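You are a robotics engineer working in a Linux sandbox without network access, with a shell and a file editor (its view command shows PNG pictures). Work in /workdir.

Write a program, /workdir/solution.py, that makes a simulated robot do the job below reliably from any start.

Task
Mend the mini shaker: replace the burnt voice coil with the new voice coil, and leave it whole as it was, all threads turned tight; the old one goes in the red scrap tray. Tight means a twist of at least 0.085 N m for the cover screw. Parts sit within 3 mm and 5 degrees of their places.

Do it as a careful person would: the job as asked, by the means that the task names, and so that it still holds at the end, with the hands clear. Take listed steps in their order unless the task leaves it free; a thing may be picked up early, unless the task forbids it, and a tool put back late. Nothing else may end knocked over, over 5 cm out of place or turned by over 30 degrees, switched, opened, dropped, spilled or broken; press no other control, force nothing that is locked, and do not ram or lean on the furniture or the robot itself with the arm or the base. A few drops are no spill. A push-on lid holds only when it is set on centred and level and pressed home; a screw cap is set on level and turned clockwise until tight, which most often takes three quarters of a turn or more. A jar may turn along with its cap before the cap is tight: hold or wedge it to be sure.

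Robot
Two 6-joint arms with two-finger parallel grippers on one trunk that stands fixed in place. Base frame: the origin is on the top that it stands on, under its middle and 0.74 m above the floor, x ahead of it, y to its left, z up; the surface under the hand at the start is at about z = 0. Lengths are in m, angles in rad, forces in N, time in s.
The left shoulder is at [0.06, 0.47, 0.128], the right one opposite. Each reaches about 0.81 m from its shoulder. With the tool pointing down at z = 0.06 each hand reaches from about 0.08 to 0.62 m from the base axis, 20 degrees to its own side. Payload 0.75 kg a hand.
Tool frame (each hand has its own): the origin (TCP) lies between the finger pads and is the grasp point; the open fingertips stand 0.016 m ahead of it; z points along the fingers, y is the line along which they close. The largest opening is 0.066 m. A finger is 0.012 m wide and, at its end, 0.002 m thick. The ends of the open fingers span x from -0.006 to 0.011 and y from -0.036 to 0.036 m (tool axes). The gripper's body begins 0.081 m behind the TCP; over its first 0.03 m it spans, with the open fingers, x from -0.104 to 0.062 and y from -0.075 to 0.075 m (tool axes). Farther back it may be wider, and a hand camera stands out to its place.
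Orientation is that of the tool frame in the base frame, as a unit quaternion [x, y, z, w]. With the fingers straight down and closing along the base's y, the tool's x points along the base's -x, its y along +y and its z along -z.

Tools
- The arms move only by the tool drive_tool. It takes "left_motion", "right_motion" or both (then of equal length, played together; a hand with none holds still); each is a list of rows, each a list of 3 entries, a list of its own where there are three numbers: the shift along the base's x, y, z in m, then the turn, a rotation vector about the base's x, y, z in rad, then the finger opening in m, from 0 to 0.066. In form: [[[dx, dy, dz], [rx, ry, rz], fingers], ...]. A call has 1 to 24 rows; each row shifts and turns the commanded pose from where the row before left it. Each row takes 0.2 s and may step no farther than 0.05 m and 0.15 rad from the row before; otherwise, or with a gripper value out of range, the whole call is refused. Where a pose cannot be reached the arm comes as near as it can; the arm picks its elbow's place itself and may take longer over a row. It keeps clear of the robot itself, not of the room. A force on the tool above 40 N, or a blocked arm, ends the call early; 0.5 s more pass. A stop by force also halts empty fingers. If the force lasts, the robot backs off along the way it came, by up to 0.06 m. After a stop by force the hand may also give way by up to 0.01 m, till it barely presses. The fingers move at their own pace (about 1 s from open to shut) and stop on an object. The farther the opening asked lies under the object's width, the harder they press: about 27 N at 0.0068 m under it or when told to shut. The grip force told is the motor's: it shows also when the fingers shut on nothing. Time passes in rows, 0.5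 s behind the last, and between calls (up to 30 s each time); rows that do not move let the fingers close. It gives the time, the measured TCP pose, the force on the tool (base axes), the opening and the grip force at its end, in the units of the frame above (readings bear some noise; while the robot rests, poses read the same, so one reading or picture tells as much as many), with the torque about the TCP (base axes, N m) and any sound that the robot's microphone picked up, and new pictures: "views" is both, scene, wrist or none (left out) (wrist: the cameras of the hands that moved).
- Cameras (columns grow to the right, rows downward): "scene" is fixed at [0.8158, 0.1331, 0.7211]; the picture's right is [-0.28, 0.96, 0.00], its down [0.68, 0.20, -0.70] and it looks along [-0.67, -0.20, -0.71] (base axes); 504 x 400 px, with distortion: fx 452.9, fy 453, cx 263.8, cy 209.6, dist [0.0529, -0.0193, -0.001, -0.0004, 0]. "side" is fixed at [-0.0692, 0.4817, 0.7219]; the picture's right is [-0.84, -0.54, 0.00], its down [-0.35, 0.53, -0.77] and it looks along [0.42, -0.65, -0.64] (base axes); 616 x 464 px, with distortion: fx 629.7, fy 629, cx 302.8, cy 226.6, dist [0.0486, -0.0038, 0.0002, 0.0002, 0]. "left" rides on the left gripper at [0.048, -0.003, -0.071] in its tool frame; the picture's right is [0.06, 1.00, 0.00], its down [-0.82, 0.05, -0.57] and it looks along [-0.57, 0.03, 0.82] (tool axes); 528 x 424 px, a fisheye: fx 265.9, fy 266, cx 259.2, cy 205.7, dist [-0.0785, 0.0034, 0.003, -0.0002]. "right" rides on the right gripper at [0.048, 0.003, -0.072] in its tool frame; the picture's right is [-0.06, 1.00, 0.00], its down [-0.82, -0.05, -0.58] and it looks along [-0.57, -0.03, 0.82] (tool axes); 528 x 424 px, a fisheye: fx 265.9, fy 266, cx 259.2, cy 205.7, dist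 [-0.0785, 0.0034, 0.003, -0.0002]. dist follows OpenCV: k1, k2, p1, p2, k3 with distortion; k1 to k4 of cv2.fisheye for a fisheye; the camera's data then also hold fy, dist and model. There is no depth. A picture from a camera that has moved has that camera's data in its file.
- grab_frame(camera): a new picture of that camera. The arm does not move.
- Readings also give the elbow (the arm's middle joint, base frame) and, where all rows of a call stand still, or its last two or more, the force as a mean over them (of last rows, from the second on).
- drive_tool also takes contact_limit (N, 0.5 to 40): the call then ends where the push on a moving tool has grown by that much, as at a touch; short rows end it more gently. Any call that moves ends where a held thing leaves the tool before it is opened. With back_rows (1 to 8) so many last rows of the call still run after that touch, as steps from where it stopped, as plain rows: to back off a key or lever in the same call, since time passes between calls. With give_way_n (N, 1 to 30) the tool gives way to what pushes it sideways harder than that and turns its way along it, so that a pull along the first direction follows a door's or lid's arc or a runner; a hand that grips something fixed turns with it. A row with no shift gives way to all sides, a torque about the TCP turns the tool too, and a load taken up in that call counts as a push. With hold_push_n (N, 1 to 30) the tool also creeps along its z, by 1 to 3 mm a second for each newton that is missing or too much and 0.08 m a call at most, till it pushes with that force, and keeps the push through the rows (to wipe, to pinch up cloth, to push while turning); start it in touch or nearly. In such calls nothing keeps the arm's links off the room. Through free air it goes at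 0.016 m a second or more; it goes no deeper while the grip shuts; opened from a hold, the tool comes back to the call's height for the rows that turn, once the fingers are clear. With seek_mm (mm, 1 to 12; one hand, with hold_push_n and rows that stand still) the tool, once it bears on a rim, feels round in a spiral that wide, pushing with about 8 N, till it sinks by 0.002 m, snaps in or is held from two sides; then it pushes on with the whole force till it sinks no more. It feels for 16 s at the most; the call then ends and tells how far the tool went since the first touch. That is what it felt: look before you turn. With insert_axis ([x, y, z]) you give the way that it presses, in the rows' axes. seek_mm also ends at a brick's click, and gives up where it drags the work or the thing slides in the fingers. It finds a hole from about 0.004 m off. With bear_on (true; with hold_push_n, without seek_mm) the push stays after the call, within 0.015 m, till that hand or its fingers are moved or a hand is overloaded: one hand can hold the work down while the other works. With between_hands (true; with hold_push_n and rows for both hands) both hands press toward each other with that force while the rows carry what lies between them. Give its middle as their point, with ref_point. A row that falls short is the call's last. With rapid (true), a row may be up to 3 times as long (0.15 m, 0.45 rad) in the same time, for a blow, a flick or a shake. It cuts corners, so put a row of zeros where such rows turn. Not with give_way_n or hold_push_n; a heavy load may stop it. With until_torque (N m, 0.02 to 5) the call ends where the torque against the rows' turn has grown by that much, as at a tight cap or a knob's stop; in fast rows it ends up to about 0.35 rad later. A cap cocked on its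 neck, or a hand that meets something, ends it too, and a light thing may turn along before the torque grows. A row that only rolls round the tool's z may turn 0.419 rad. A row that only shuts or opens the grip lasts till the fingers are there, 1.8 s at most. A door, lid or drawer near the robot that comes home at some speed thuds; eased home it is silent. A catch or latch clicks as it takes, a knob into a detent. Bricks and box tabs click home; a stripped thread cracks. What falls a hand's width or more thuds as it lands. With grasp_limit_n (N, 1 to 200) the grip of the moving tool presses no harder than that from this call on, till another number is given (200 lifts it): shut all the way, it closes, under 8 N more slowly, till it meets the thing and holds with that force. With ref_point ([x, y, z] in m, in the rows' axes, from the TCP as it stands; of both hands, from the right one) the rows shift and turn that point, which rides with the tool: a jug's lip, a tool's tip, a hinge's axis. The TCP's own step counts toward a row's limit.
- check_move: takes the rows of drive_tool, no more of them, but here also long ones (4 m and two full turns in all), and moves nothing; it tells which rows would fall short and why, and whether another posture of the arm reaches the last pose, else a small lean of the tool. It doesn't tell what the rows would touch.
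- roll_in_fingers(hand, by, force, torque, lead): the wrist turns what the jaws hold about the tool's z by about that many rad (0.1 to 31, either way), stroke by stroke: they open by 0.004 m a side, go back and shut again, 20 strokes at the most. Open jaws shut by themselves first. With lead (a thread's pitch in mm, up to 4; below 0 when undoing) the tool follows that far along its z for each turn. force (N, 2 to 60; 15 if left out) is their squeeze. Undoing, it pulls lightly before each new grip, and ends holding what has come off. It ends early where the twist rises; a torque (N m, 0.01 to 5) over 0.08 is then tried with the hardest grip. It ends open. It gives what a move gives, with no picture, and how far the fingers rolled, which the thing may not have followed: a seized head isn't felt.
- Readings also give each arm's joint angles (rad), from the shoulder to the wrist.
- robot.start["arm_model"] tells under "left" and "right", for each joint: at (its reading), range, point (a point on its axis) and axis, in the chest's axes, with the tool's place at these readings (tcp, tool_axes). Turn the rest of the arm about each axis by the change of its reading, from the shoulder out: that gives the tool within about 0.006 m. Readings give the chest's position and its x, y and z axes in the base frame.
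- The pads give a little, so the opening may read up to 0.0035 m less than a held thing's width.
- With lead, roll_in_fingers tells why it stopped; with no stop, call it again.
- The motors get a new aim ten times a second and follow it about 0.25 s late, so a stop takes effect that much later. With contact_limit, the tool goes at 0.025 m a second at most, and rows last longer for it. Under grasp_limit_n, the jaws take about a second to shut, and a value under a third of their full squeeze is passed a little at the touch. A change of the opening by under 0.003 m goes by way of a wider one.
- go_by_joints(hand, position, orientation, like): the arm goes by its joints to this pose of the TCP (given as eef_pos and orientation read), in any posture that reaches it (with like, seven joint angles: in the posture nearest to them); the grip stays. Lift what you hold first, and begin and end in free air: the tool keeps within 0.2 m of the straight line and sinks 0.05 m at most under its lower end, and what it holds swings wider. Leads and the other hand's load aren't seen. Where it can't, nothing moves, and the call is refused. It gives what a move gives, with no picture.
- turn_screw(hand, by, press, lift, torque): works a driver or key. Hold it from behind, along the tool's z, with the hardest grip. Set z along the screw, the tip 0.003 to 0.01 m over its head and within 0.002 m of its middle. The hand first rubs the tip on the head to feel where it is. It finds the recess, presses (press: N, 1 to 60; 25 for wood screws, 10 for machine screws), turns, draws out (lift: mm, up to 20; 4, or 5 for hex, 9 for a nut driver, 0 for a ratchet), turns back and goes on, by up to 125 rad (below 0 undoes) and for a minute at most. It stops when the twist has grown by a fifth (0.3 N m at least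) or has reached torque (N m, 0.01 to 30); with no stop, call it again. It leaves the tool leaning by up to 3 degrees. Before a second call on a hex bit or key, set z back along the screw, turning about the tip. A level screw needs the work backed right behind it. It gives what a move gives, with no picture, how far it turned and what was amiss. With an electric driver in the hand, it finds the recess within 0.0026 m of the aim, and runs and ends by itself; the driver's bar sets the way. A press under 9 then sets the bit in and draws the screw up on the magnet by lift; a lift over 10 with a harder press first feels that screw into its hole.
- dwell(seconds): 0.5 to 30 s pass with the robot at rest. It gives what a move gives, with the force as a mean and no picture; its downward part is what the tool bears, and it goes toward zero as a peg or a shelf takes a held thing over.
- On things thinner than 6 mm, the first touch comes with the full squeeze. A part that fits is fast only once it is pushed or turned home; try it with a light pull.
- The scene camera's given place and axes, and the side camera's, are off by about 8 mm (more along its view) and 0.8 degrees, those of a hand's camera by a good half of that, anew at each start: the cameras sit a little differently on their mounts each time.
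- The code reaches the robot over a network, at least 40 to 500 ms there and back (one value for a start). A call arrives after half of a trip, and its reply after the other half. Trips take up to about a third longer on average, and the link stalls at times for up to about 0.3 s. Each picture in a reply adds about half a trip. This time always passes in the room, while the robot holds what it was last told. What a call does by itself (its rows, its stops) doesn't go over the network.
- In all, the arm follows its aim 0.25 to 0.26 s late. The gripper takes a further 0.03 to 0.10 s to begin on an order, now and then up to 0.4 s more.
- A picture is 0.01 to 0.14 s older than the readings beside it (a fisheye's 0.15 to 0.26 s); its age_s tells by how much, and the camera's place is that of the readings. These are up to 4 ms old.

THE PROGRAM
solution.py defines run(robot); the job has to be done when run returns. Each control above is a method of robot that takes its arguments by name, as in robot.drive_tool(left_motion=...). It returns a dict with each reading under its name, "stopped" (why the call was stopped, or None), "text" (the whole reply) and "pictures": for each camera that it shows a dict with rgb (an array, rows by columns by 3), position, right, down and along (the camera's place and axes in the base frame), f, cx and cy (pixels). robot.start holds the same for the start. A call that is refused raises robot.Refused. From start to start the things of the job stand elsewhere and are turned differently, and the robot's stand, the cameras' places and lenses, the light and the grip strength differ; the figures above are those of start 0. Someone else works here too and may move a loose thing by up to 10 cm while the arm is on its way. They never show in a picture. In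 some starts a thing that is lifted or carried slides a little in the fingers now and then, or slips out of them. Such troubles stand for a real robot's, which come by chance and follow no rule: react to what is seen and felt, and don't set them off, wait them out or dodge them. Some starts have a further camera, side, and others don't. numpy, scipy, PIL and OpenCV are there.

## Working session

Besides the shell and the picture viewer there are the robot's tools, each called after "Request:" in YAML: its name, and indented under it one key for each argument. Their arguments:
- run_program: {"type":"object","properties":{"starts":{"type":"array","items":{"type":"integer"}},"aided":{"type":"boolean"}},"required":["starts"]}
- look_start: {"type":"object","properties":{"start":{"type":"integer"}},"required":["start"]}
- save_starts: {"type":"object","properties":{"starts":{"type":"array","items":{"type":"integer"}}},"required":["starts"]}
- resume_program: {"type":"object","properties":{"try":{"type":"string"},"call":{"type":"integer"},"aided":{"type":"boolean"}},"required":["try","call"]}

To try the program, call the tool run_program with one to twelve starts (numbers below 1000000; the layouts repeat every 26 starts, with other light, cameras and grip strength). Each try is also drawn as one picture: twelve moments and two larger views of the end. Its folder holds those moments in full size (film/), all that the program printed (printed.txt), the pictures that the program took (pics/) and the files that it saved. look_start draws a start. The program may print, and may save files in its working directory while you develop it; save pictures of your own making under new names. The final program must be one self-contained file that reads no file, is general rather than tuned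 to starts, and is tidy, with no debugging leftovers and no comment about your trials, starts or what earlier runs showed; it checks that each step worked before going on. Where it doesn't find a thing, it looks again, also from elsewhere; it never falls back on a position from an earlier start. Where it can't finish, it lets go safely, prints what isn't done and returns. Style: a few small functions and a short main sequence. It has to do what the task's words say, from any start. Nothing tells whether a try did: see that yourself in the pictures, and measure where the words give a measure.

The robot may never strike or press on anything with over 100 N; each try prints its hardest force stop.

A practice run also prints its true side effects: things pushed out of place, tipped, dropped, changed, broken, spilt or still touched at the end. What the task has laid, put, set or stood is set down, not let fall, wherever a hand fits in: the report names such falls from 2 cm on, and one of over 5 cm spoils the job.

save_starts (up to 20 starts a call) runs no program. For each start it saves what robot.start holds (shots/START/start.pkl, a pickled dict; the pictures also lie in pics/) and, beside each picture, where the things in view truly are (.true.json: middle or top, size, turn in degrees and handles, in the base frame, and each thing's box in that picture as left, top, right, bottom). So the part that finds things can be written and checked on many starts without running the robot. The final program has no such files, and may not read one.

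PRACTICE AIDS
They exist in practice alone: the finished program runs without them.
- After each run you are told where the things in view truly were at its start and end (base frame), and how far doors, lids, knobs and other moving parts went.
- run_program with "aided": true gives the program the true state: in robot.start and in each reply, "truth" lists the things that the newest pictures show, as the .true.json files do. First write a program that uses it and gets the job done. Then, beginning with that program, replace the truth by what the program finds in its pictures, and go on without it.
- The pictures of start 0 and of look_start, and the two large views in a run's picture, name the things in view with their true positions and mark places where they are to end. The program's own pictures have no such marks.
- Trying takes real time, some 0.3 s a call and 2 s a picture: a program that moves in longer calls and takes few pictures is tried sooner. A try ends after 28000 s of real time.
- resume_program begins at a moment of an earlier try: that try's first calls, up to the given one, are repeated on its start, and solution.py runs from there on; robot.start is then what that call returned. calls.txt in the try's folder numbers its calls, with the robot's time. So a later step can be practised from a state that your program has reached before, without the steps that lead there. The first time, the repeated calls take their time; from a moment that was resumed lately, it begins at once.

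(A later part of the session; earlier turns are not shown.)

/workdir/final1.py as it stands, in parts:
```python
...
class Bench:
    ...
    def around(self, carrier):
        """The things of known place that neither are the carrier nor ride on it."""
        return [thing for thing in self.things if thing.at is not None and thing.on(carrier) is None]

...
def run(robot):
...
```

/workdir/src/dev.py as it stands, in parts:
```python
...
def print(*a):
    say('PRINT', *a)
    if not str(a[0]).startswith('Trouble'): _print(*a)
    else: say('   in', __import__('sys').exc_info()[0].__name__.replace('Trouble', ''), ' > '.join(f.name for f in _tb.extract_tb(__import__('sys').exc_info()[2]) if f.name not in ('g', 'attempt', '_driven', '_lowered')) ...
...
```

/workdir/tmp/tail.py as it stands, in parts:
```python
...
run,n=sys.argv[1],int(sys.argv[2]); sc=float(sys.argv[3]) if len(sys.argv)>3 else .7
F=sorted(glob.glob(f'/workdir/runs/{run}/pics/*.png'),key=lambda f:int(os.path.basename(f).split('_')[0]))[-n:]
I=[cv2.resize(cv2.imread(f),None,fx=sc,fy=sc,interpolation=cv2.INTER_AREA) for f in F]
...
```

Request:
run_program:
  starts: [158,159,161,163,165,166,167,168,171,177,180,181]

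```text
start 158: the program ran to its end; ended at 1178 s after 787 calls; force stops 0; side effects: none; picture: runs/055_start158/film.png
truly, at the start (base frame, m): mini shaker body middle [0.306, -0.099, 0.038], turned -134.0 degrees; new voice coil middle [0.218, -0.283, 0.012], turned 170.0 degrees; flexure ring middle [0.306, -0.099, 0.072], turned -134.0 degrees; shaker cover middle [0.306, -0.099, 0.079], turned -134.0 degrees; cover screw middle [0.337, -0.067, 0.07], turned -134.0 degrees; cover screw middle [0.276, -0.131, 0.07], turned -134.0 degrees; burnt voice coil middle [0.306, -0.099, 0.074], turned -134.0 degrees; red scrap tray top [0.342, 0.258, 0.004], turned -86.0 degrees; t-handle hex key middle [0.379, -0.379, 0.059], turned 4.0 degrees; spares board middle [0.357, -0.34, 0.02], turned -86.0 degrees; red scrap tray middle [0.342, 0.258, 0.015], turned -86.0 degrees; shaker leaflet middle [0.58, -0.046, 0.133], turned -88.0 degrees; orange t-shirt middle [0.621, -0.427, 0.03], its own corners (two of the hem, then the upper outer ends) [[0.589, -0.438, 0.009], [0.614, -0.445, 0.001], [0.679, -0.513, 0.001], [0.594, -0.327, 0.002]], the middle of its top edge [0.664, -0.41, 0.002], 22% lying open; blue shop towel middle [0.35, 0.438, 0.016], its own corners [[0.361, 0.476, 0.001], [0.429, 0.432, 0.019], [0.403, 0.453, 0.019], [0.229, 0.484, 0.001]], 29% lying open; red shop towel middle [0.62, 0.306, 0.023], its own corners [[0.692, 0.294, 0.011], [0.677, 0.224, 0.001], [0.648, 0.249, 0.02], [0.576, 0.405, 0.001]], 21% lying open; red plug middle [0.219, -0.572, 0.007], turned 90.0 degrees
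truly, at the end (base frame, m): mini shaker body middle [0.306, -0.097, 0.038], turned -135.0 degrees; new voice coil middle [0.306, -0.097, 0.074], turned 146.0 degrees; flexure ring middle [0.306, -0.097, 0.072], turned -135.0 degrees; shaker cover middle [0.306, -0.097, 0.079], turned -135.0 degrees; cover screw middle [0.337, -0.066, 0.07], turned -9.0 degrees; cover screw middle [0.275, -0.128, 0.07], turned -31.0 degrees; burnt voice coil middle [0.344, 0.259, 0.035], turned -106.0 degrees; red scrap tray top [0.342, 0.258, 0.004], turned -86.0 degrees; t-handle hex key middle [0.381, -0.379, 0.059], turned 4.0 degrees; blue shop towel middle [0.35, 0.438, 0.016], its own corners [[0.361, 0.476, 0.001], [0.429, 0.432, 0.019], [0.403, 0.453, 0.019], [0.229, 0.484, 0.001]], 29% lying open; red plug middle [0.219, -0.572, 0.007], turned 90.0 degrees; spares board middle [0.357, -0.341, 0.02], turned -86.0 degrees; yellow plug middle [0.219, -0.596, 0.007], turned 90.0 degrees; red scrap tray middle [0.342, 0.258, 0.015], turned -86.0 degrees; green plug middle [0.219, -0.62, 0.007], turned 90.0 degrees; blue plug middle [0.219, -0.64, 0.007], turned -90.0 degrees
The shaker is mended.

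start 159: the program ran to its end; ended at 1480 s after 978 calls; force stops 0; side effects: none; picture: runs/055_start159/film.png
truly, at the start (base frame, m): mini shaker body middle [0.316, -0.108, 0.038], turned -53.0 degrees; new voice coil middle [0.318, -0.187, 0.016], turned 8.0 degrees; flexure ring middle [0.316, -0.108, 0.072], turned -53.0 degrees; shaker cover middle [0.316, -0.108, 0.079], turned -53.0 degrees; cover screw middle [0.289, -0.073, 0.07], turned -53.0 degrees; cover screw middle [0.343, -0.143, 0.07], turned -53.0 degrees; burnt voice coil middle [0.316, -0.108, 0.074], turned -53.0 degrees; red scrap tray top [0.242, 0.074, 0.004], turned -173.0 degrees; t-handle hex key middle [0.318, -0.366, 0.059], turned 5.0 degrees; red scrap tray middle [0.242, 0.074, 0.015], turned -173.0 degrees; spares board middle [0.295, -0.328, 0.02], turned -85.0 degrees; orange t-shirt middle [0.571, -0.377, 0.03], its own corners (two of the hem, then the upper outer ends) [[0.539, -0.388, 0.009], [0.564, -0.395, 0.001], [0.629, -0.463, 0.001], [0.544, -0.277, 0.002]], the middle of its top edge [0.614, -0.36, 0.002], 22% lying open; shaker leaflet middle [0.571, -0.011, 0.133], turned -90.0 degrees; red lead middle [0.412, -0.521, 0.003]; yellow lead middle [0.412, -0.544, 0.003]; green lead middle [0.412, -0.568, 0.003]
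truly, at the end (base frame, m): mini shaker body middle [0.307, -0.112, 0.038], turned -48.0 degrees; new voice coil middle [0.308, -0.112, 0.074], turned -124.0 degrees; shaker cover middle [0.308, -0.112, 0.079], turned -49.0 degrees; cover screw middle [0.278, -0.079, 0.07], turned 58.0 degrees; cover screw middle [0.337, -0.145, 0.07], turned 165.0 degrees; burnt voice coil middle [0.241, 0.079, 0.035], turned -42.0 degrees; red scrap tray top [0.242, 0.074, 0.004], turned -173.0 degrees; t-handle hex key middle [0.32, -0.366, 0.059], turned 4.0 degrees; spares board middle [0.296, -0.327, 0.02], turned -84.0 degrees; blue shop towel middle [0.3, 0.488, 0.016], its own corners [[0.311, 0.526, 0.001], [0.379, 0.483, 0.019], [0.353, 0.503, 0.019], [0.179, 0.534, 0.001]], 29% lying open; red plug middle [0.169, -0.522, 0.007], turned 90.0 degrees; yellow plug middle [0.169, -0.546, 0.007], turned 90.0 degrees; green plug middle [0.169, -0.57, 0.007], turned 90.0 degrees; blue plug middle [0.169, -0.59, 0.007], turned -90.0 degrees; white plug middle [0.169, -0.618, 0.007], turned 90.0 degrees; red lead middle [0.412, -0.521, 0.003]
Trouble: the new coil won't go into its place.
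The shaker is mended.

start 161: the program ran to its end; ended at 1258 s after 747 calls; force stops 0; side effects: none; picture: runs/055_start161/film.png
truly, at the start (base frame, m): mini shaker body middle [0.359, -0.158, 0.038], turned -99.0 degrees; new voice coil middle [0.361, -0.045, 0.031], turned -100.0 degrees; flexure ring middle [0.359, -0.158, 0.072], turned -99.0 degrees; shaker cover middle [0.359, -0.158, 0.079], turned -99.0 degrees; cover screw middle [0.366, -0.114, 0.07], turned -99.0 degrees; cover screw middle [0.352, -0.201, 0.07], turned -99.0 degrees; burnt voice coil middle [0.359, -0.158, 0.074], turned -99.0 degrees; red scrap tray top [0.379, 0.267, 0.004], turned -76.0 degrees; t-handle hex key middle [0.359, -0.428, 0.059], turned -1.0 degrees; spares board middle [0.34, -0.388, 0.02], turned -91.0 degrees; shaker leaflet middle [0.595, -0.076, 0.133], turned -88.0 degrees; red scrap tray middle [0.379, 0.267, 0.015], turned -76.0 degrees; orange t-shirt middle [0.621, -0.427, 0.03], its own corners (two of the hem, then the upper outer ends) [[0.589, -0.438, 0.009], [0.614, -0.445, 0.001], [0.679, -0.513, 0.001], [0.594, -0.327, 0.002]], the middle of its top edge [0.664, -0.41, 0.002], 22% lying open; red plug middle [0.219, -0.572, 0.007], turned 90.0 degrees; red lead middle [0.462, -0.571, 0.003]; red shop towel middle [0.62, 0.306, 0.023], its own corners [[0.692, 0.294, 0.011], [0.677, 0.224, 0.001], [0.648, 0.249, 0.02], [0.576, 0.405, 0.001]], 21% lying open
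truly, at the end (base frame, m): mini shaker body middle [0.355, -0.159, 0.038], turned -98.0 degrees; new voice coil middle [0.355, -0.159, 0.074], turned -116.0 degrees; flexure ring middle [0.356, -0.159, 0.072], turned -98.0 degrees; shaker cover middle [0.355, -0.159, 0.079], turned -98.0 degrees; cover screw middle [0.362, -0.116, 0.07], turned 72.0 degrees; cover screw middle [0.349, -0.203, 0.07], turned 88.0 degrees; burnt voice coil middle [0.38, 0.267, 0.035], turned -22.0 degrees; red scrap tray top [0.379, 0.267, 0.004], turned -76.0 degrees; t-handle hex key middle [0.359, -0.429, 0.059], turned -2.0 degrees; spares board middle [0.339, -0.388, 0.02], turned -91.0 degrees; blue shop towel middle [0.35, 0.438, 0.016], its own corners [[0.361, 0.476, 0.001], [0.429, 0.432, 0.019], [0.403, 0.453, 0.019], [0.229, 0.484, 0.001]], 29% lying open; red plug middle [0.219, -0.572, 0.007], turned 90.0 degrees; yellow plug middle [0.219, -0.596, 0.007], turned 90.0 degrees; green plug middle [0.219, -0.62, 0.007], turned 90.0 degrees; red scrap tray middle [0.379, 0.267, 0.015], turned -76.0 degrees; blue plug middle [0.219, -0.64, 0.007], turned -90.0 degrees
Trouble: the right hand was stopped in row 14 (right hand): the held thing left the tool; the commanded pose is now the measured one.
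The shaker is mended.

start 163: the program ran to its end; ended at 1412 s after 875 calls; force stops 0; side effects: none; picture: runs/055_start163/film.png
truly, at the start (base frame, m): mini shaker body middle [0.301, -0.003, 0.038], turned -78.0 degrees; new voice coil middle [0.2, -0.236, 0.031], turned -80.0 degrees; flexure ring middle [0.301, -0.003, 0.072], turned -78.0 degrees; shaker cover middle [0.301, -0.003, 0.079], turned -78.0 degrees; cover screw middle [0.291, 0.04, 0.07], turned -78.0 degrees; cover screw middle [0.31, -0.046, 0.07], turned -78.0 degrees; burnt voice coil middle [0.301, -0.003, 0.074], turned -78.0 degrees; red scrap tray top [0.306, 0.339, 0.004], turned -85.0 degrees; shaker leaflet middle [0.556, 0.027, 0.133], turned -87.0 degrees; t-handle hex key middle [0.353, -0.298, 0.059], turned -2.0 degrees; spares board middle [0.335, -0.257, 0.02], turned -92.0 degrees; red scrap tray middle [0.306, 0.339, 0.015], turned -85.0 degrees; orange t-shirt middle [0.571, -0.327, 0.03], its own corners (two of the hem, then the upper outer ends) [[0.539, -0.338, 0.009], [0.565, -0.345, 0.001], [0.629, -0.413, 0.001], [0.544, -0.227, 0.002]], the middle of its top edge [0.614, -0.31, 0.002], 22% lying open; blue shop towel middle [0.3, 0.538, 0.016], its own corners [[0.311, 0.576, 0.001], [0.379, 0.533, 0.019], [0.353, 0.553, 0.019], [0.179, 0.584, 0.001]], 29% lying open; red shop towel middle [0.57, 0.406, 0.023], its own corners [[0.642, 0.394, 0.011], [0.627, 0.324, 0.001], [0.599, 0.349, 0.02], [0.526, 0.505, 0.001]], 21% lying open
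truly, at the end (base frame, m): mini shaker body middle [0.298, -0.008, 0.038], turned -83.0 degrees; new voice coil middle [0.298, -0.008, 0.074], turned -77.0 degrees; flexure ring middle [0.297, -0.009, 0.072], turned -82.0 degrees; shaker cover middle [0.298, -0.008, 0.079], turned -82.0 degrees; cover screw middle [0.292, 0.035, 0.07], turned 64.0 degrees; cover screw middle [0.304, -0.052, 0.07], turned 50.0 degrees; burnt voice coil middle [0.308, 0.337, 0.035], turned -44.0 degrees; red scrap tray top [0.306, 0.339, 0.004], turned -85.0 degrees; t-handle hex key middle [0.353, -0.299, 0.059], turned -2.0 degrees; red plug middle [0.169, -0.472, 0.007], turned 90.0 degrees; yellow plug middle [0.169, -0.496, 0.007], turned 90.0 degrees; green plug middle [0.169, -0.52, 0.007], turned 90.0 degrees; red scrap tray middle [0.306, 0.339, 0.015], turned -85.0 degrees; blue plug middle [0.169, -0.54, 0.007], turned -90.0 degrees; blue shop towel middle [0.3, 0.538, 0.016], its own corners [[0.311, 0.576, 0.001], [0.379, 0.533, 0.019], [0.353, 0.553, 0.019], [0.179, 0.584, 0.001]], 29% lying open; white plug middle [0.169, -0.568, 0.007], turned 90.0 degrees
The shaker is mended.

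start 165: the program ran to its end; ended at 1158 s after 758 calls; force stops 0; side effects: none; picture: runs/055_start165/film.png
truly, at the start (base frame, m): mini shaker body middle [0.306, -0.02, 0.038], turned -61.0 degrees; new voice coil middle [0.347, -0.273, 0.031], turned 132.0 degrees; flexure ring middle [0.306, -0.02, 0.072], turned -61.0 degrees; shaker cover middle [0.306, -0.02, 0.079], turned -61.0 degrees; cover screw middle [0.284, 0.018, 0.07], turned -61.0 degrees; cover screw middle [0.327, -0.058, 0.07], turned -61.0 degrees; burnt voice coil middle [0.306, -0.02, 0.074], turned -61.0 degrees; red scrap tray top [0.342, 0.218, 0.004], turned -66.0 degrees; red scrap tray middle [0.342, 0.218, 0.015], turned -66.0 degrees; shaker leaflet middle [0.614, -0.097, 0.133], turned -87.0 degrees; blue shop towel middle [0.35, 0.438, 0.016], its own corners [[0.361, 0.476, 0.001], [0.429, 0.432, 0.019], [0.403, 0.453, 0.019], [0.229, 0.484, 0.001]], 29% lying open; t-handle hex key middle [0.323, -0.436, 0.059], turned -11.0 degrees; spares board middle [0.312, -0.392, 0.02], turned -101.0 degrees; red shop towel middle [0.62, 0.306, 0.023], its own corners [[0.692, 0.294, 0.011], [0.677, 0.224, 0.001], [0.648, 0.249, 0.02], [0.576, 0.405, 0.001]], 21% lying open
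truly, at the end (base frame, m): mini shaker body middle [0.304, -0.028, 0.038], turned -66.0 degrees; new voice coil middle [0.304, -0.028, 0.074], turned 159.0 degrees; flexure ring middle [0.304, -0.028, 0.072], turned -66.0 degrees; shaker cover middle [0.304, -0.028, 0.079], turned -66.0 degrees; cover screw middle [0.286, 0.012, 0.07], turned 32.0 degrees; cover screw middle [0.322, -0.068, 0.07], turned 86.0 degrees; burnt voice coil middle [0.342, 0.218, 0.035], turned -38.0 degrees; red scrap tray top [0.342, 0.218, 0.004], turned -66.0 degrees; t-handle hex key middle [0.318, -0.436, 0.059], turned -11.0 degrees; spares board middle [0.309, -0.394, 0.02], turned -103.0 degrees; red plug middle [0.219, -0.572, 0.007], turned 90.0 degrees; blue shop towel middle [0.35, 0.438, 0.016], its own corners [[0.361, 0.476, 0.001], [0.429, 0.432, 0.019], [0.403, 0.453, 0.019], [0.229, 0.484, 0.001]], 29% lying open; yellow plug middle [0.219, -0.596, 0.007], turned 90.0 degrees; green plug middle [0.219, -0.62, 0.007], turned 90.0 degrees; blue plug middle [0.219, -0.64, 0.007], turned -90.0 degrees; red scrap tray middle [0.342, 0.218, 0.015], turned -66.0 degrees
Trouble: the cover has slipped in the fingers.
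The shaker is mended.

start 166: the program ran to its end; ended at 1389 s after 857 calls; force stops 0; side effects: none; picture: runs/055_start166/film.png
truly, at the start (base frame, m): mini shaker body middle [0.29, -0.147, 0.038], turned -44.0 degrees; new voice coil middle [0.378, -0.305, 0.039], turned 71.0 degrees; flexure ring middle [0.29, -0.147, 0.072], turned -44.0 degrees; shaker cover middle [0.29, -0.147, 0.079], turned -44.0 degrees; cover screw middle [0.259, -0.117, 0.07], turned -44.0 degrees; cover screw middle [0.322, -0.178, 0.07], turned -44.0 degrees; burnt voice coil middle [0.29, -0.147, 0.074], turned -44.0 degrees; red scrap tray top [0.307, 0.179, 0.004], turned -107.0 degrees; t-handle hex key middle [0.369, -0.377, 0.059], turned 16.0 degrees; spares board middle [0.338, -0.344, 0.02], turned -74.0 degrees; red scrap tray middle [0.307, 0.179, 0.015], turned -107.0 degrees; shaker leaflet middle [0.56, -0.061, 0.133], turned -89.0 degrees; orange t-shirt middle [0.571, -0.427, 0.03], its own corners (two of the hem, then the upper outer ends) [[0.539, -0.438, 0.009], [0.564, -0.445, 0.001], [0.629, -0.513, 0.001], [0.544, -0.327, 0.002]], the middle of its top edge [0.614, -0.41, 0.002], 22% lying open; red lead middle [0.412, -0.571, 0.003]; yellow lead middle [0.412, -0.594, 0.003]; green lead middle [0.412, -0.618, 0.003]
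truly, at the end (base frame, m): mini shaker body middle [0.289, -0.151, 0.038], turned -45.0 degrees; new voice coil middle [0.289, -0.151, 0.074], turned 97.0 degrees; flexure ring middle [0.289, -0.151, 0.072], turned -46.0 degrees; shaker cover middle [0.289, -0.151, 0.079], turned -46.0 degrees; cover screw middle [0.258, -0.12, 0.07], turned 48.0 degrees; cover screw middle [0.32, -0.182, 0.07], turned 103.0 degrees; burnt voice coil middle [0.308, 0.177, 0.035], turned 13.0 degrees; red scrap tray top [0.307, 0.179, 0.004], turned -107.0 degrees; t-handle hex key middle [0.367, -0.378, 0.059], turned 16.0 degrees; blue shop towel middle [0.3, 0.438, 0.016], its own corners [[0.311, 0.476, 0.001], [0.379, 0.433, 0.019], [0.353, 0.453, 0.019], [0.179, 0.484, 0.001]], 29% lying open; spares board middle [0.338, -0.345, 0.02], turned -74.0 degrees; red plug middle [0.169, -0.572, 0.007], turned 90.0 degrees; yellow plug middle [0.169, -0.596, 0.007], turned 90.0 degrees; green plug middle [0.169, -0.62, 0.007], turned 90.0 degrees; blue plug middle [0.169, -0.64, 0.007], turned -90.0 degrees; red scrap tray middle [0.307, 0.179, 0.015], turned -107.0 degrees
The shaker is mended.

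start 167: the program ran to its end; ended at 1341 s after 916 calls; force stops 0; side effects: none; picture: runs/055_start167/film.png
truly, at the start (base frame, m): mini shaker body middle [0.318, 0.073, 0.038], turned -94.0 degrees; new voice coil middle [0.385, -0.199, 0.039], turned 164.0 degrees; flexure ring middle [0.318, 0.073, 0.072], turned -94.0 degrees; shaker cover middle [0.318, 0.073, 0.079], turned -94.0 degrees; cover screw middle [0.321, 0.117, 0.07], turned -94.0 degrees; cover screw middle [0.316, 0.029, 0.07], turned -94.0 degrees; burnt voice coil middle [0.318, 0.073, 0.074], turned -94.0 degrees; red scrap tray top [0.3, 0.374, 0.004], turned -97.0 degrees; red lead middle [0.412, -0.47, 0.003]; yellow lead middle [0.412, -0.494, 0.003]; green lead middle [0.412, -0.518, 0.003]; blue lead middle [0.412, -0.542, 0.003]; white lead middle [0.412, -0.566, 0.003]; t-handle hex key middle [0.305, -0.265, 0.059], turned -38.0 degrees; orange t-shirt middle [0.571, -0.327, 0.03], its own corners (two of the hem, then the upper outer ends) [[0.539, -0.338, 0.009], [0.565, -0.345, 0.001], [0.629, -0.413, 0.001], [0.544, -0.227, 0.002]], the middle of its top edge [0.615, -0.31, 0.002], 22% lying open; red plug middle [0.169, -0.472, 0.007], turned 90.0 degrees
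truly, at the end (base frame, m): mini shaker body middle [0.315, 0.078, 0.038], turned -90.0 degrees; new voice coil middle [0.315, 0.078, 0.074], turned 147.0 degrees; flexure ring middle [0.315, 0.077, 0.072], turned -91.0 degrees; shaker cover middle [0.315, 0.078, 0.079], turned -90.0 degrees; cover screw middle [0.315, 0.122, 0.07], turned -4.0 degrees; cover screw middle [0.315, 0.034, 0.07], turned -37.0 degrees; burnt voice coil middle [0.303, 0.373, 0.035], turned -62.0 degrees; red scrap tray top [0.3, 0.374, 0.004], turned -97.0 degrees; t-handle hex key middle [0.303, -0.265, 0.059], turned -38.0 degrees; red plug middle [0.169, -0.472, 0.007], turned 90.0 degrees; yellow plug middle [0.169, -0.496, 0.007], turned 90.0 degrees; red scrap tray middle [0.3, 0.374, 0.015], turned -97.0 degrees; green plug middle [0.169, -0.52, 0.007], turned 90.0 degrees; blue plug middle [0.169, -0.54, 0.007], turned -90.0 degrees; blue shop towel middle [0.3, 0.538, 0.016], its own corners [[0.311, 0.576, 0.001], [0.379, 0.533, 0.019], [0.353, 0.554, 0.019], [0.178, 0.584, 0.001]], 29% lying open; white plug middle [0.169, -0.568, 0.007], turned 90.0 degrees
The shaker is mended.

start 168: the program ran to its end; ended at 1100 s after 734 calls; force stops 0; side effects: none; picture: runs/055_start168/film.png
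truly, at the start (base frame, m): mini shaker body middle [0.248, -0.021, 0.038], turned -132.0 degrees; new voice coil middle [0.318, -0.291, 0.039], turned 15.0 degrees; flexure ring middle [0.248, -0.021, 0.072], turned -132.0 degrees; shaker cover middle [0.248, -0.021, 0.079], turned -132.0 degrees; cover screw middle [0.277, 0.011, 0.07], turned -132.0 degrees; cover screw middle [0.218, -0.054, 0.07], turned -132.0 degrees; burnt voice coil middle [0.248, -0.021, 0.074], turned -132.0 degrees; red scrap tray top [0.294, 0.246, 0.004], turned -63.0 degrees; red scrap tray middle [0.294, 0.246, 0.015], turned -63.0 degrees; t-handle hex key middle [0.332, -0.347, 0.059], turned -6.0 degrees; shaker leaflet middle [0.571, -0.078, 0.133], turned -92.0 degrees; spares board middle [0.317, -0.305, 0.02], turned -96.0 degrees; blue shop towel middle [0.3, 0.438, 0.016], its own corners [[0.311, 0.476, 0.001], [0.379, 0.433, 0.019], [0.353, 0.453, 0.019], [0.179, 0.484, 0.001]], 29% lying open; red shop towel middle [0.57, 0.306, 0.023], its own corners [[0.642, 0.294, 0.011], [0.627, 0.224, 0.001], [0.598, 0.249, 0.02], [0.526, 0.405, 0.001]], 21% lying open; orange t-shirt middle [0.571, -0.427, 0.03], its own corners (two of the hem, then the upper outer ends) [[0.539, -0.438, 0.009], [0.564, -0.445, 0.001], [0.629, -0.513, 0.001], [0.544, -0.327, 0.002]], the middle of its top edge [0.614, -0.41, 0.002], 22% lying open
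truly, at the end (base frame, m): mini shaker body middle [0.246, -0.022, 0.038], turned -130.0 degrees; new voice coil middle [0.246, -0.023, 0.074], turned -5.0 degrees; flexure ring middle [0.246, -0.023, 0.072], turned -128.0 degrees; shaker cover middle [0.246, -0.022, 0.079], turned -129.0 degrees; cover screw middle [0.274, 0.012, 0.07], turned -16.0 degrees; cover screw middle [0.218, -0.056, 0.07], turned 71.0 degrees; burnt voice coil middle [0.297, 0.244, 0.035], turned -109.0 degrees; red scrap tray top [0.294, 0.246, 0.004], turned -63.0 degrees; t-handle hex key middle [0.33, -0.348, 0.059], turned -6.0 degrees; blue shop towel middle [0.3, 0.438, 0.016], its own corners [[0.311, 0.476, 0.001], [0.379, 0.433, 0.019], [0.353, 0.453, 0.019], [0.179, 0.484, 0.001]], 29% lying open; spares board middle [0.316, -0.305, 0.02], turned -97.0 degrees; red plug middle [0.169, -0.572, 0.007], turned 90.0 degrees; red scrap tray middle [0.294, 0.246, 0.015], turned -63.0 degrees; yellow plug middle [0.169, -0.596, 0.007], turned 90.0 degrees; green plug middle [0.169, -0.62, 0.007], turned 90.0 degrees; blue plug middle [0.169, -0.64, 0.007], turned -90.0 degrees
Trouble: the hex key has slipped in the fingers.
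The shaker is mended.

start 171: the program ran to its end; ended at 1138 s after 732 calls; force stops 0; side effects: none; picture: runs/055_start171/film.png
truly, at the start (base frame, m): mini shaker body middle [0.37, -0.158, 0.038], turned -120.0 degrees; new voice coil middle [0.412, -0.323, 0.039], turned -119.0 degrees; flexure ring middle [0.37, -0.158, 0.072], turned -120.0 degrees; shaker cover middle [0.37, -0.158, 0.079], turned -120.0 degrees; cover screw middle [0.392, -0.119, 0.07], turned -120.0 degrees; cover screw middle [0.348, -0.196, 0.07], turned -120.0 degrees; burnt voice coil middle [0.37, -0.158, 0.074], turned -120.0 degrees; red scrap tray top [0.388, 0.056, 0.004], turned -50.0 degrees; t-handle hex key middle [0.425, -0.414, 0.059], turned 37.0 degrees; spares board middle [0.385, -0.394, 0.02], turned -53.0 degrees; red scrap tray middle [0.388, 0.056, 0.015], turned -50.0 degrees; shaker leaflet middle [0.605, 0.004, 0.133], turned -93.0 degrees; orange t-shirt middle [0.621, -0.427, 0.03], its own corners (two of the hem, then the upper outer ends) [[0.589, -0.438, 0.009], [0.614, -0.445, 0.001], [0.679, -0.513, 0.001], [0.594, -0.327, 0.002]], the middle of its top edge [0.664, -0.41, 0.002], 22% lying open; red plug middle [0.219, -0.572, 0.007], turned 90.0 degrees; red lead middle [0.462, -0.571, 0.003]; yellow plug middle [0.219, -0.596, 0.007], turned 90.0 degrees
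truly, at the end (base frame, m): mini shaker body middle [0.368, -0.16, 0.038], turned -121.0 degrees; new voice coil middle [0.368, -0.16, 0.074], turned -97.0 degrees; flexure ring middle [0.368, -0.16, 0.072], turned -121.0 degrees; shaker cover middle [0.368, -0.16, 0.079], turned -121.0 degrees; cover screw middle [0.391, -0.122, 0.07], turned -59.0 degrees; cover screw middle [0.345, -0.197, 0.07], turned -67.0 degrees; burnt voice coil middle [0.393, 0.059, 0.035], turned -108.0 degrees; red scrap tray top [0.389, 0.056, 0.004], turned -50.0 degrees; t-handle hex key middle [0.425, -0.414, 0.059], turned 36.0 degrees; blue shop towel middle [0.35, 0.438, 0.016], its own corners [[0.361, 0.476, 0.001], [0.429, 0.432, 0.019], [0.403, 0.453, 0.019], [0.229, 0.484, 0.001]], 29% lying open; red plug middle [0.219, -0.572, 0.007], turned 90.0 degrees; spares board middle [0.385, -0.394, 0.02], turned -53.0 degrees; yellow plug middle [0.219, -0.596, 0.007], turned 90.0 degrees; green plug middle [0.219, -0.62, 0.007], turned 90.0 degrees; blue plug middle [0.219, -0.64, 0.007], turned -90.0 degrees; white plug middle [0.219, -0.668, 0.007], turned 90.0 degrees
The shaker is mended.

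start 177: the program ran to its end; ended at 1614 s after 1023 calls; force stops 0; side effects: none; picture: runs/055_start177/film.png
truly, at the start (base frame, m): mini shaker body middle [0.41, -0.047, 0.038], turned -62.0 degrees; new voice coil middle [0.291, -0.385, 0.039], turned 82.0 degrees; flexure ring middle [0.41, -0.047, 0.072], turned -62.0 degrees; shaker cover middle [0.41, -0.047, 0.079], turned -62.0 degrees; cover screw middle [0.389, -0.008, 0.07], turned -62.0 degrees; cover screw middle [0.43, -0.086, 0.07], turned -62.0 degrees; burnt voice coil middle [0.41, -0.047, 0.074], turned -62.0 degrees; red scrap tray top [0.341, 0.181, 0.004], turned -102.0 degrees; red scrap tray middle [0.341, 0.181, 0.015], turned -102.0 degrees; t-handle hex key middle [0.35, -0.443, 0.059], turned -7.0 degrees; spares board middle [0.335, -0.401, 0.02], turned -97.0 degrees; shaker leaflet middle [0.626, -0.038, 0.133], turned -92.0 degrees; blue shop towel middle [0.35, 0.438, 0.016], its own corners [[0.361, 0.476, 0.001], [0.429, 0.432, 0.019], [0.403, 0.453, 0.019], [0.229, 0.484, 0.001]], 29% lying open; red shop towel middle [0.62, 0.306, 0.023], its own corners [[0.692, 0.294, 0.011], [0.677, 0.224, 0.001], [0.648, 0.249, 0.02], [0.576, 0.405, 0.001]], 21% lying open
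truly, at the end (base frame, m): mini shaker body middle [0.399, -0.047, 0.038], turned -59.0 degrees; new voice coil middle [0.399, -0.047, 0.074], turned 113.0 degrees; flexure ring middle [0.399, -0.047, 0.072], turned -59.0 degrees; shaker cover middle [0.399, -0.047, 0.079], turned -59.0 degrees; cover screw middle [0.376, -0.01, 0.07], turned -13.0 degrees; cover screw middle [0.421, -0.085, 0.07], turned -173.0 degrees; burnt voice coil middle [0.345, 0.182, 0.035], turned -49.0 degrees; red scrap tray top [0.341, 0.181, 0.004], turned -102.0 degrees; t-handle hex key middle [0.347, -0.443, 0.059], turned -7.0 degrees; spares board middle [0.334, -0.401, 0.02], turned -97.0 degrees; blue shop towel middle [0.35, 0.438, 0.016], its own corners [[0.361, 0.476, 0.001], [0.429, 0.432, 0.019], [0.403, 0.453, 0.019], [0.229, 0.484, 0.001]], 29% lying open; red plug middle [0.219, -0.572, 0.007], turned 90.0 degrees; yellow plug middle [0.219, -0.596, 0.007], turned 90.0 degrees; green plug middle [0.219, -0.62, 0.007], turned 90.0 degrees; blue plug middle [0.219, -0.64, 0.007], turned -90.0 degrees; white plug middle [0.219, -0.668, 0.007], turned 90.0 degrees
Trouble: the right hand was stopped in row 7 (right hand): the held thing left the tool; the commanded pose is now the measured one.
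Trouble: the fingers have lost a cover screw.
The shaker is mended.

start 180: the program ran to its end; ended at 1488 s after 867 calls; force stops 0; side effects: none; picture: runs/055_start180/film.png
truly, at the start (base frame, m): mini shaker body middle [0.301, 0.054, 0.038], turned -76.0 degrees; new voice coil middle [0.195, -0.165, 0.031], turned 99.0 degrees; flexure ring middle [0.301, 0.054, 0.072], turned -76.0 degrees; shaker cover middle [0.301, 0.054, 0.079], turned -76.0 degrees; cover screw middle [0.29, 0.096, 0.07], turned -76.0 degrees; cover screw middle [0.312, 0.011, 0.07], turned -76.0 degrees; burnt voice coil middle [0.301, 0.054, 0.074], turned -76.0 degrees; red scrap tray top [0.314, 0.234, 0.004], turned -115.0 degrees; red scrap tray middle [0.314, 0.234, 0.015], turned -115.0 degrees; shaker leaflet middle [0.55, 0.036, 0.133], turned -83.0 degrees; blue shop towel middle [0.3, 0.488, 0.016], its own corners [[0.311, 0.526, 0.001], [0.379, 0.483, 0.019], [0.353, 0.503, 0.019], [0.179, 0.534, 0.001]], 29% lying open; t-handle hex key middle [0.352, -0.346, 0.059], turned 8.0 degrees; spares board middle [0.326, -0.309, 0.02], turned -82.0 degrees; red shop towel middle [0.57, 0.356, 0.023], its own corners [[0.642, 0.344, 0.011], [0.627, 0.274, 0.001], [0.598, 0.299, 0.02], [0.526, 0.455, 0.001]], 21% lying open
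truly, at the end (base frame, m): mini shaker body middle [0.3, 0.054, 0.038], turned -76.0 degrees; new voice coil middle [0.3, 0.054, 0.074], turned 98.0 degrees; flexure ring middle [0.3, 0.053, 0.072], turned -77.0 degrees; shaker cover middle [0.3, 0.054, 0.079], turned -76.0 degrees; cover screw middle [0.29, 0.097, 0.07], turned 59.0 degrees; cover screw middle [0.311, 0.011, 0.07], turned 51.0 degrees; burnt voice coil middle [0.316, 0.233, 0.035], turned -58.0 degrees; red scrap tray top [0.314, 0.234, 0.004], turned -115.0 degrees; t-handle hex key middle [0.352, -0.346, 0.059], turned 9.0 degrees; blue shop towel middle [0.3, 0.488, 0.016], its own corners [[0.311, 0.526, 0.001], [0.379, 0.483, 0.019], [0.353, 0.503, 0.019], [0.179, 0.534, 0.001]], 29% lying open; red plug middle [0.169, -0.522, 0.007], turned 90.0 degrees; spares board middle [0.327, -0.31, 0.02], turned -82.0 degrees; yellow plug middle [0.169, -0.546, 0.007], turned 90.0 degrees; green plug middle [0.169, -0.57, 0.007], turned 90.0 degrees; blue plug middle [0.169, -0.59, 0.007], turned -90.0 degrees; red scrap tray middle [0.314, 0.234, 0.015], turned -115.0 degrees
Trouble: the hex key doesn't sit right.
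The shaker is mended.

start 181: the program ran to its end; ended at 1229 s after 730 calls; force stops 0; side effects: none; picture: runs/055_start181/film.png
truly, at the start (base frame, m): mini shaker body middle [0.192, -0.129, 0.038], turned -66.0 degrees; new voice coil middle [0.326, -0.095, 0.031], turned -146.0 degrees; flexure ring middle [0.192, -0.129, 0.072], turned -66.0 degrees; shaker cover middle [0.192, -0.129, 0.079], turned -66.0 degrees; cover screw middle [0.174, -0.088, 0.07], turned -66.0 degrees; cover screw middle [0.209, -0.169, 0.07], turned -66.0 degrees; burnt voice coil middle [0.192, -0.129, 0.074], turned -66.0 degrees; red scrap tray top [0.334, 0.115, 0.004], turned -131.0 degrees; blue shop towel middle [0.3, 0.488, 0.016], its own corners [[0.311, 0.526, 0.001], [0.379, 0.483, 0.019], [0.353, 0.504, 0.019], [0.178, 0.534, 0.001]], 29% lying open; t-handle hex key middle [0.336, -0.381, 0.059], turned 7.0 degrees; red shop towel middle [0.57, 0.356, 0.023], its own corners [[0.642, 0.344, 0.011], [0.627, 0.274, 0.001], [0.598, 0.299, 0.02], [0.526, 0.456, 0.001]], 21% lying open; spares board middle [0.311, -0.344, 0.02], turned -83.0 degrees; red plug middle [0.169, -0.522, 0.007], turned 90.0 degrees; red scrap tray middle [0.334, 0.115, 0.015], turned -131.0 degrees; red lead middle [0.412, -0.52, 0.003]; yellow plug middle [0.169, -0.546, 0.007], turned 90.0 degrees
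truly, at the end (base frame, m): mini shaker body middle [0.179, -0.146, 0.038], turned -66.0 degrees; new voice coil middle [0.179, -0.146, 0.074], turned -123.0 degrees; flexure ring middle [0.178, -0.146, 0.072], turned -65.0 degrees; shaker cover middle [0.179, -0.146, 0.079], turned -66.0 degrees; cover screw middle [0.161, -0.106, 0.07], turned 60.0 degrees; cover screw middle [0.197, -0.186, 0.07], turned 66.0 degrees; burnt voice coil middle [0.337, 0.112, 0.035], turned -30.0 degrees; red scrap tray top [0.334, 0.115, 0.004], turned -131.0 degrees; t-handle hex key middle [0.337, -0.381, 0.059], turned 7.0 degrees; red plug middle [0.169, -0.522, 0.007], turned 90.0 degrees; spares board middle [0.311, -0.344, 0.02], turned -82.0 degrees; blue shop towel middle [0.3, 0.488, 0.016], its own corners [[0.311, 0.526, 0.001], [0.379, 0.483, 0.019], [0.353, 0.504, 0.019], [0.178, 0.534, 0.001]], 29% lying open; yellow plug middle [0.169, -0.546, 0.007], turned 90.0 degrees; green plug middle [0.169, -0.57, 0.007], turned 90.0 degrees; blue plug middle [0.169, -0.59, 0.007], turned -90.0 degrees; white plug middle [0.169, -0.618, 0.007], turned 90.0 degrees
The shaker is mended.
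```

```bash
cd /workdir; ls runs/055_start159 runs/055_start159/film; ls runs/055_start159/pics | wc -l; head -5 runs/055_start159/calls.txt | cut -c1-300; grep -n -i "left the tool" runs/055_start161/calls.txt runs/055_start177/calls.txt | cut -c1-400
```

```text
runs/055_start159:
calls.txt
film
film.png
pics
printed.txt
solution.py

runs/055_start159/film:
00_0s.png
01_58s.png
02_96s.png
03_156s.png
04_248s.png
05_340s.png
06_521s.png
07_677s.png
08_836s.png
09_1029s.png
10_1204s.png
11_1480s.png
316
1 1.7 s go_by_joints
2 3.8 s go_by_joints
3 5.3 s drive_tool
4 5.4 s grab_frame
5 10.3 s drive_tool
```

View /workdir/runs/055_start159/film.png

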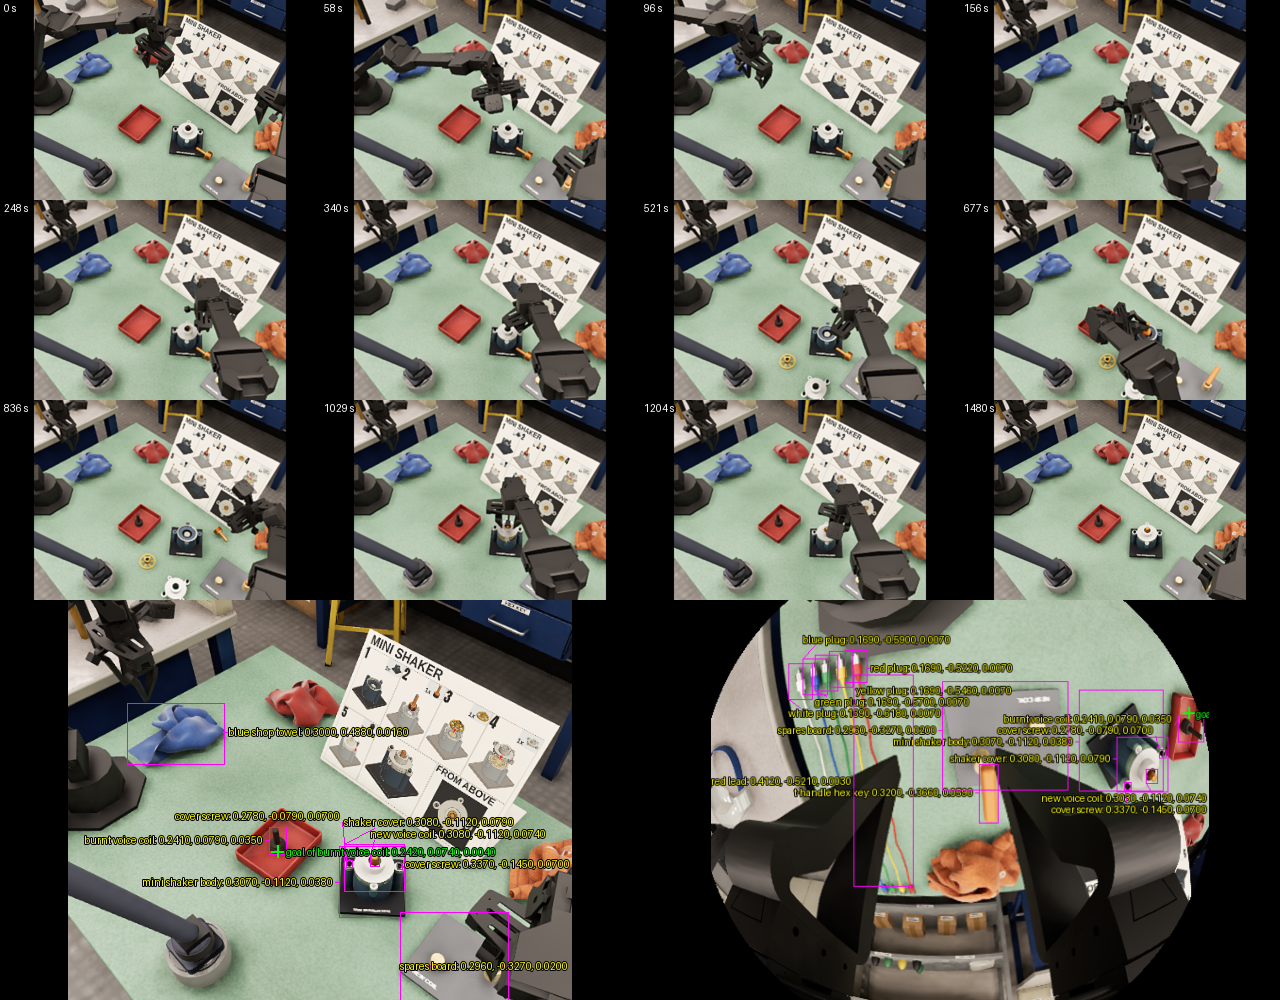

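```bash
cd /workdir; ls runs/055_start159/pics | grep png | tr '\n' ' ' | cut -c1-600; echo; cat runs/055_start159/pics/$(ls runs/055_start159/pics | grep json | tail -1) | cut -c1-600; echo; cat tmp/sh.py | head -30; grep -v -E "drive_tool$|grab_frame$" runs/055_start161/calls.txt runs/055_start177/calls.txt runs/055_start159/calls.txt runs/055_start165/calls.txt runs/055_start168/calls.txt runs/055_start180/calls.txt| cut -c1-200
```

```text
000_left.png 000_right.png 000_scene.png 000_side.png 005_right.png 008_right.png 011_right.png 013_right.png 016_right.png 020_right.png 022_right.png 026_left.png 029_left.png 031_left.png 035_left.png 038_left.png 042_right.png 045_right.png 047_right.png 050_right.png 053_right.png 056_left.png 059_left.png 061_left.png 063_left.png 066_left.png 070_right.png 076_right.png 089_right.png 097_right.png 1010_right.png 1034_right.png 1037_right.png 106_right.png 114_right.png 124_right.png 133_right.png 141_right.png 154_right.png 165_right.png 171_right.png 182_right.png 190_right.png 199_rig

{"position": [0.3225, -0.2079, 0.2187], "right": [-0.9977, -0.0636, 0.0226], "down": [-0.0077, 0.4394, 0.8982], "along": [-0.067, 0.896, -0.4389], "f": 265.9, "cx": 259.2, "cy": 205.7, "fy": 266.0, "dist": [-0.0785, 0.0034, 0.003, -0.0002], "model": "fisheye", "age_s": 0.182}

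exec(open('/workdir/tmp/lib.py').read())
# sh.py half scale run:n[:thing] ... : best fit of that thing (default: the last fitted) in that look
half=int(sys.argv[1]) or None; sc=float(sys.argv[2]); ims=[]; C={}
for a in sys.argv[3:]:
    run,n,*t=a.split(':'); 
    if run not in C: C[run]=load(run)
    b,V=C[run]; v=[v for v in V if v.n<=int(n)][-1]
    if not v.fits: ims.append(draw(v,sc=sc if half is None else 2*half*sc/528)); continue
    i=int(t[0]) if t else v.fits[-1]['thing']
    ims.append(showfit(b,v,max((f for f in v.fits if f['thing']==i),key=lambda f:f['share']),half,sc))
sheet(ims,min(4,len(ims)))
runs/055_start161/calls.txt:1 1.6 s go_by_joints
runs/055_start161/calls.txt:2 4.6 s go_by_joints
runs/055_start161/calls.txt:507 848.8 s go_by_joints
runs/055_start161/calls.txt:547 918.1 s go_by_joints
runs/055_start161/calls.txt:746 1255.5 s go_by_joints
runs/055_start177/calls.txt:1 1.8 s go_by_joints
runs/055_start177/calls.txt:2 3.8 s go_by_joints
runs/055_start177/calls.txt:187 324.0 s go_by_joints
runs/055_start177/calls.txt:232 390.4 s go_by_joints
runs/055_start177/calls.txt:637 1014.1 s go_by_joints
runs/055_start177/calls.txt:706 1131.9 s go_by_joints
runs/055_start177/calls.txt:1022 1611.2 s go_by_joints
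runs/055_start159/calls.txt:1 1.7 s go_by_joints
runs/055_start159/calls.txt:2 3.8 s go_by_joints
runs/055_start159/calls.txt:512 759.4 s go_by_joints
runs/055_start159/calls.txt:769 1150.7 s go_by_joints
runs/055_start159/calls.txt:977 1477.7 s go_by_joints
runs/055_start165/calls.txt:1 1.9 s go_by_joints
runs/055_start165/calls.txt:2 3.7 s go_by_joints
runs/055_start165/calls.txt:226 384.6 s go_by_joints
runs/055_start165/calls.txt:615 947.7 s go_by_joints
runs/055_start165/calls.txt:757 1154.7 s go_by_joints
runs/055_start168/calls.txt:1 1.9 s go_by_joints
runs/055_start168/calls.txt:2 3.5 s go_by_joints
runs/055_start168/calls.txt:656 987.6 s go_by_joints
runs/055_start168/calls.txt:733 1096.7 s go_by_joints
runs/055_start180/calls.txt:1 2.6 s go_by_joints
runs/055_start180/calls.txt:2 4.3 s go_by_joints
runs/055_start180/calls.txt:861 1475.8 s go_by_joints
runs/055_start180/calls.txt:866 1485.2 s go_by_joints
```

```bash
cd /workdir; cat > tmp/around.py <<'EOF'
# around.py out run:from:to[:step] ... : the program's pictures between these calls
import sys,glob,os,cv2,numpy as np
ims=[]
for a in sys.argv[2:]:
    run,lo,hi,*st=a.split(':'); d='/workdir/runs/'+run
    calls=[l.split() for l in open(d+'/calls.txt')]; grabs=[(int(c[0]),c[1]) for c in calls if c[-1]=='grab_frame']
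    pics=sorted((p for p in glob.glob(d+'/pics/*.png') if not os.path.basename(p).startswith('000')),key=lambda p:int(os.path.basename(p).split('_')[0]))
    assert len(pics)==len(grabs),(len(pics),len(grabs))
    for (n,t),p in [x for x in zip(grabs,pics) if int(lo)<=x[0][0]<=int(hi)][::int(st[0]) if st else 1]:
        im=cv2.imread(p)[30:330,90:430].copy(); cv2.putText(im,f'{run[-3:]} #{n} {t}s',(4,16),0,.55,(0,255,255),2); ims.append(im)
W=4 if len(ims)<=16 else 5
while len(ims)%W: ims.append(np.zeros_like(ims[0]))
cv2.imwrite(sys.argv[1],np.vstack([np.hstack(ims[i:i+W]) for i in range(0,len(ims),W)])); print(len(ims))
EOF
python3 tmp/around.py tmp/a1.png 055_start159:590:680; python3 tmp/around.py tmp/a2.png 055_start161:530:575 055_start177:220:255
```

```text
20
12
```

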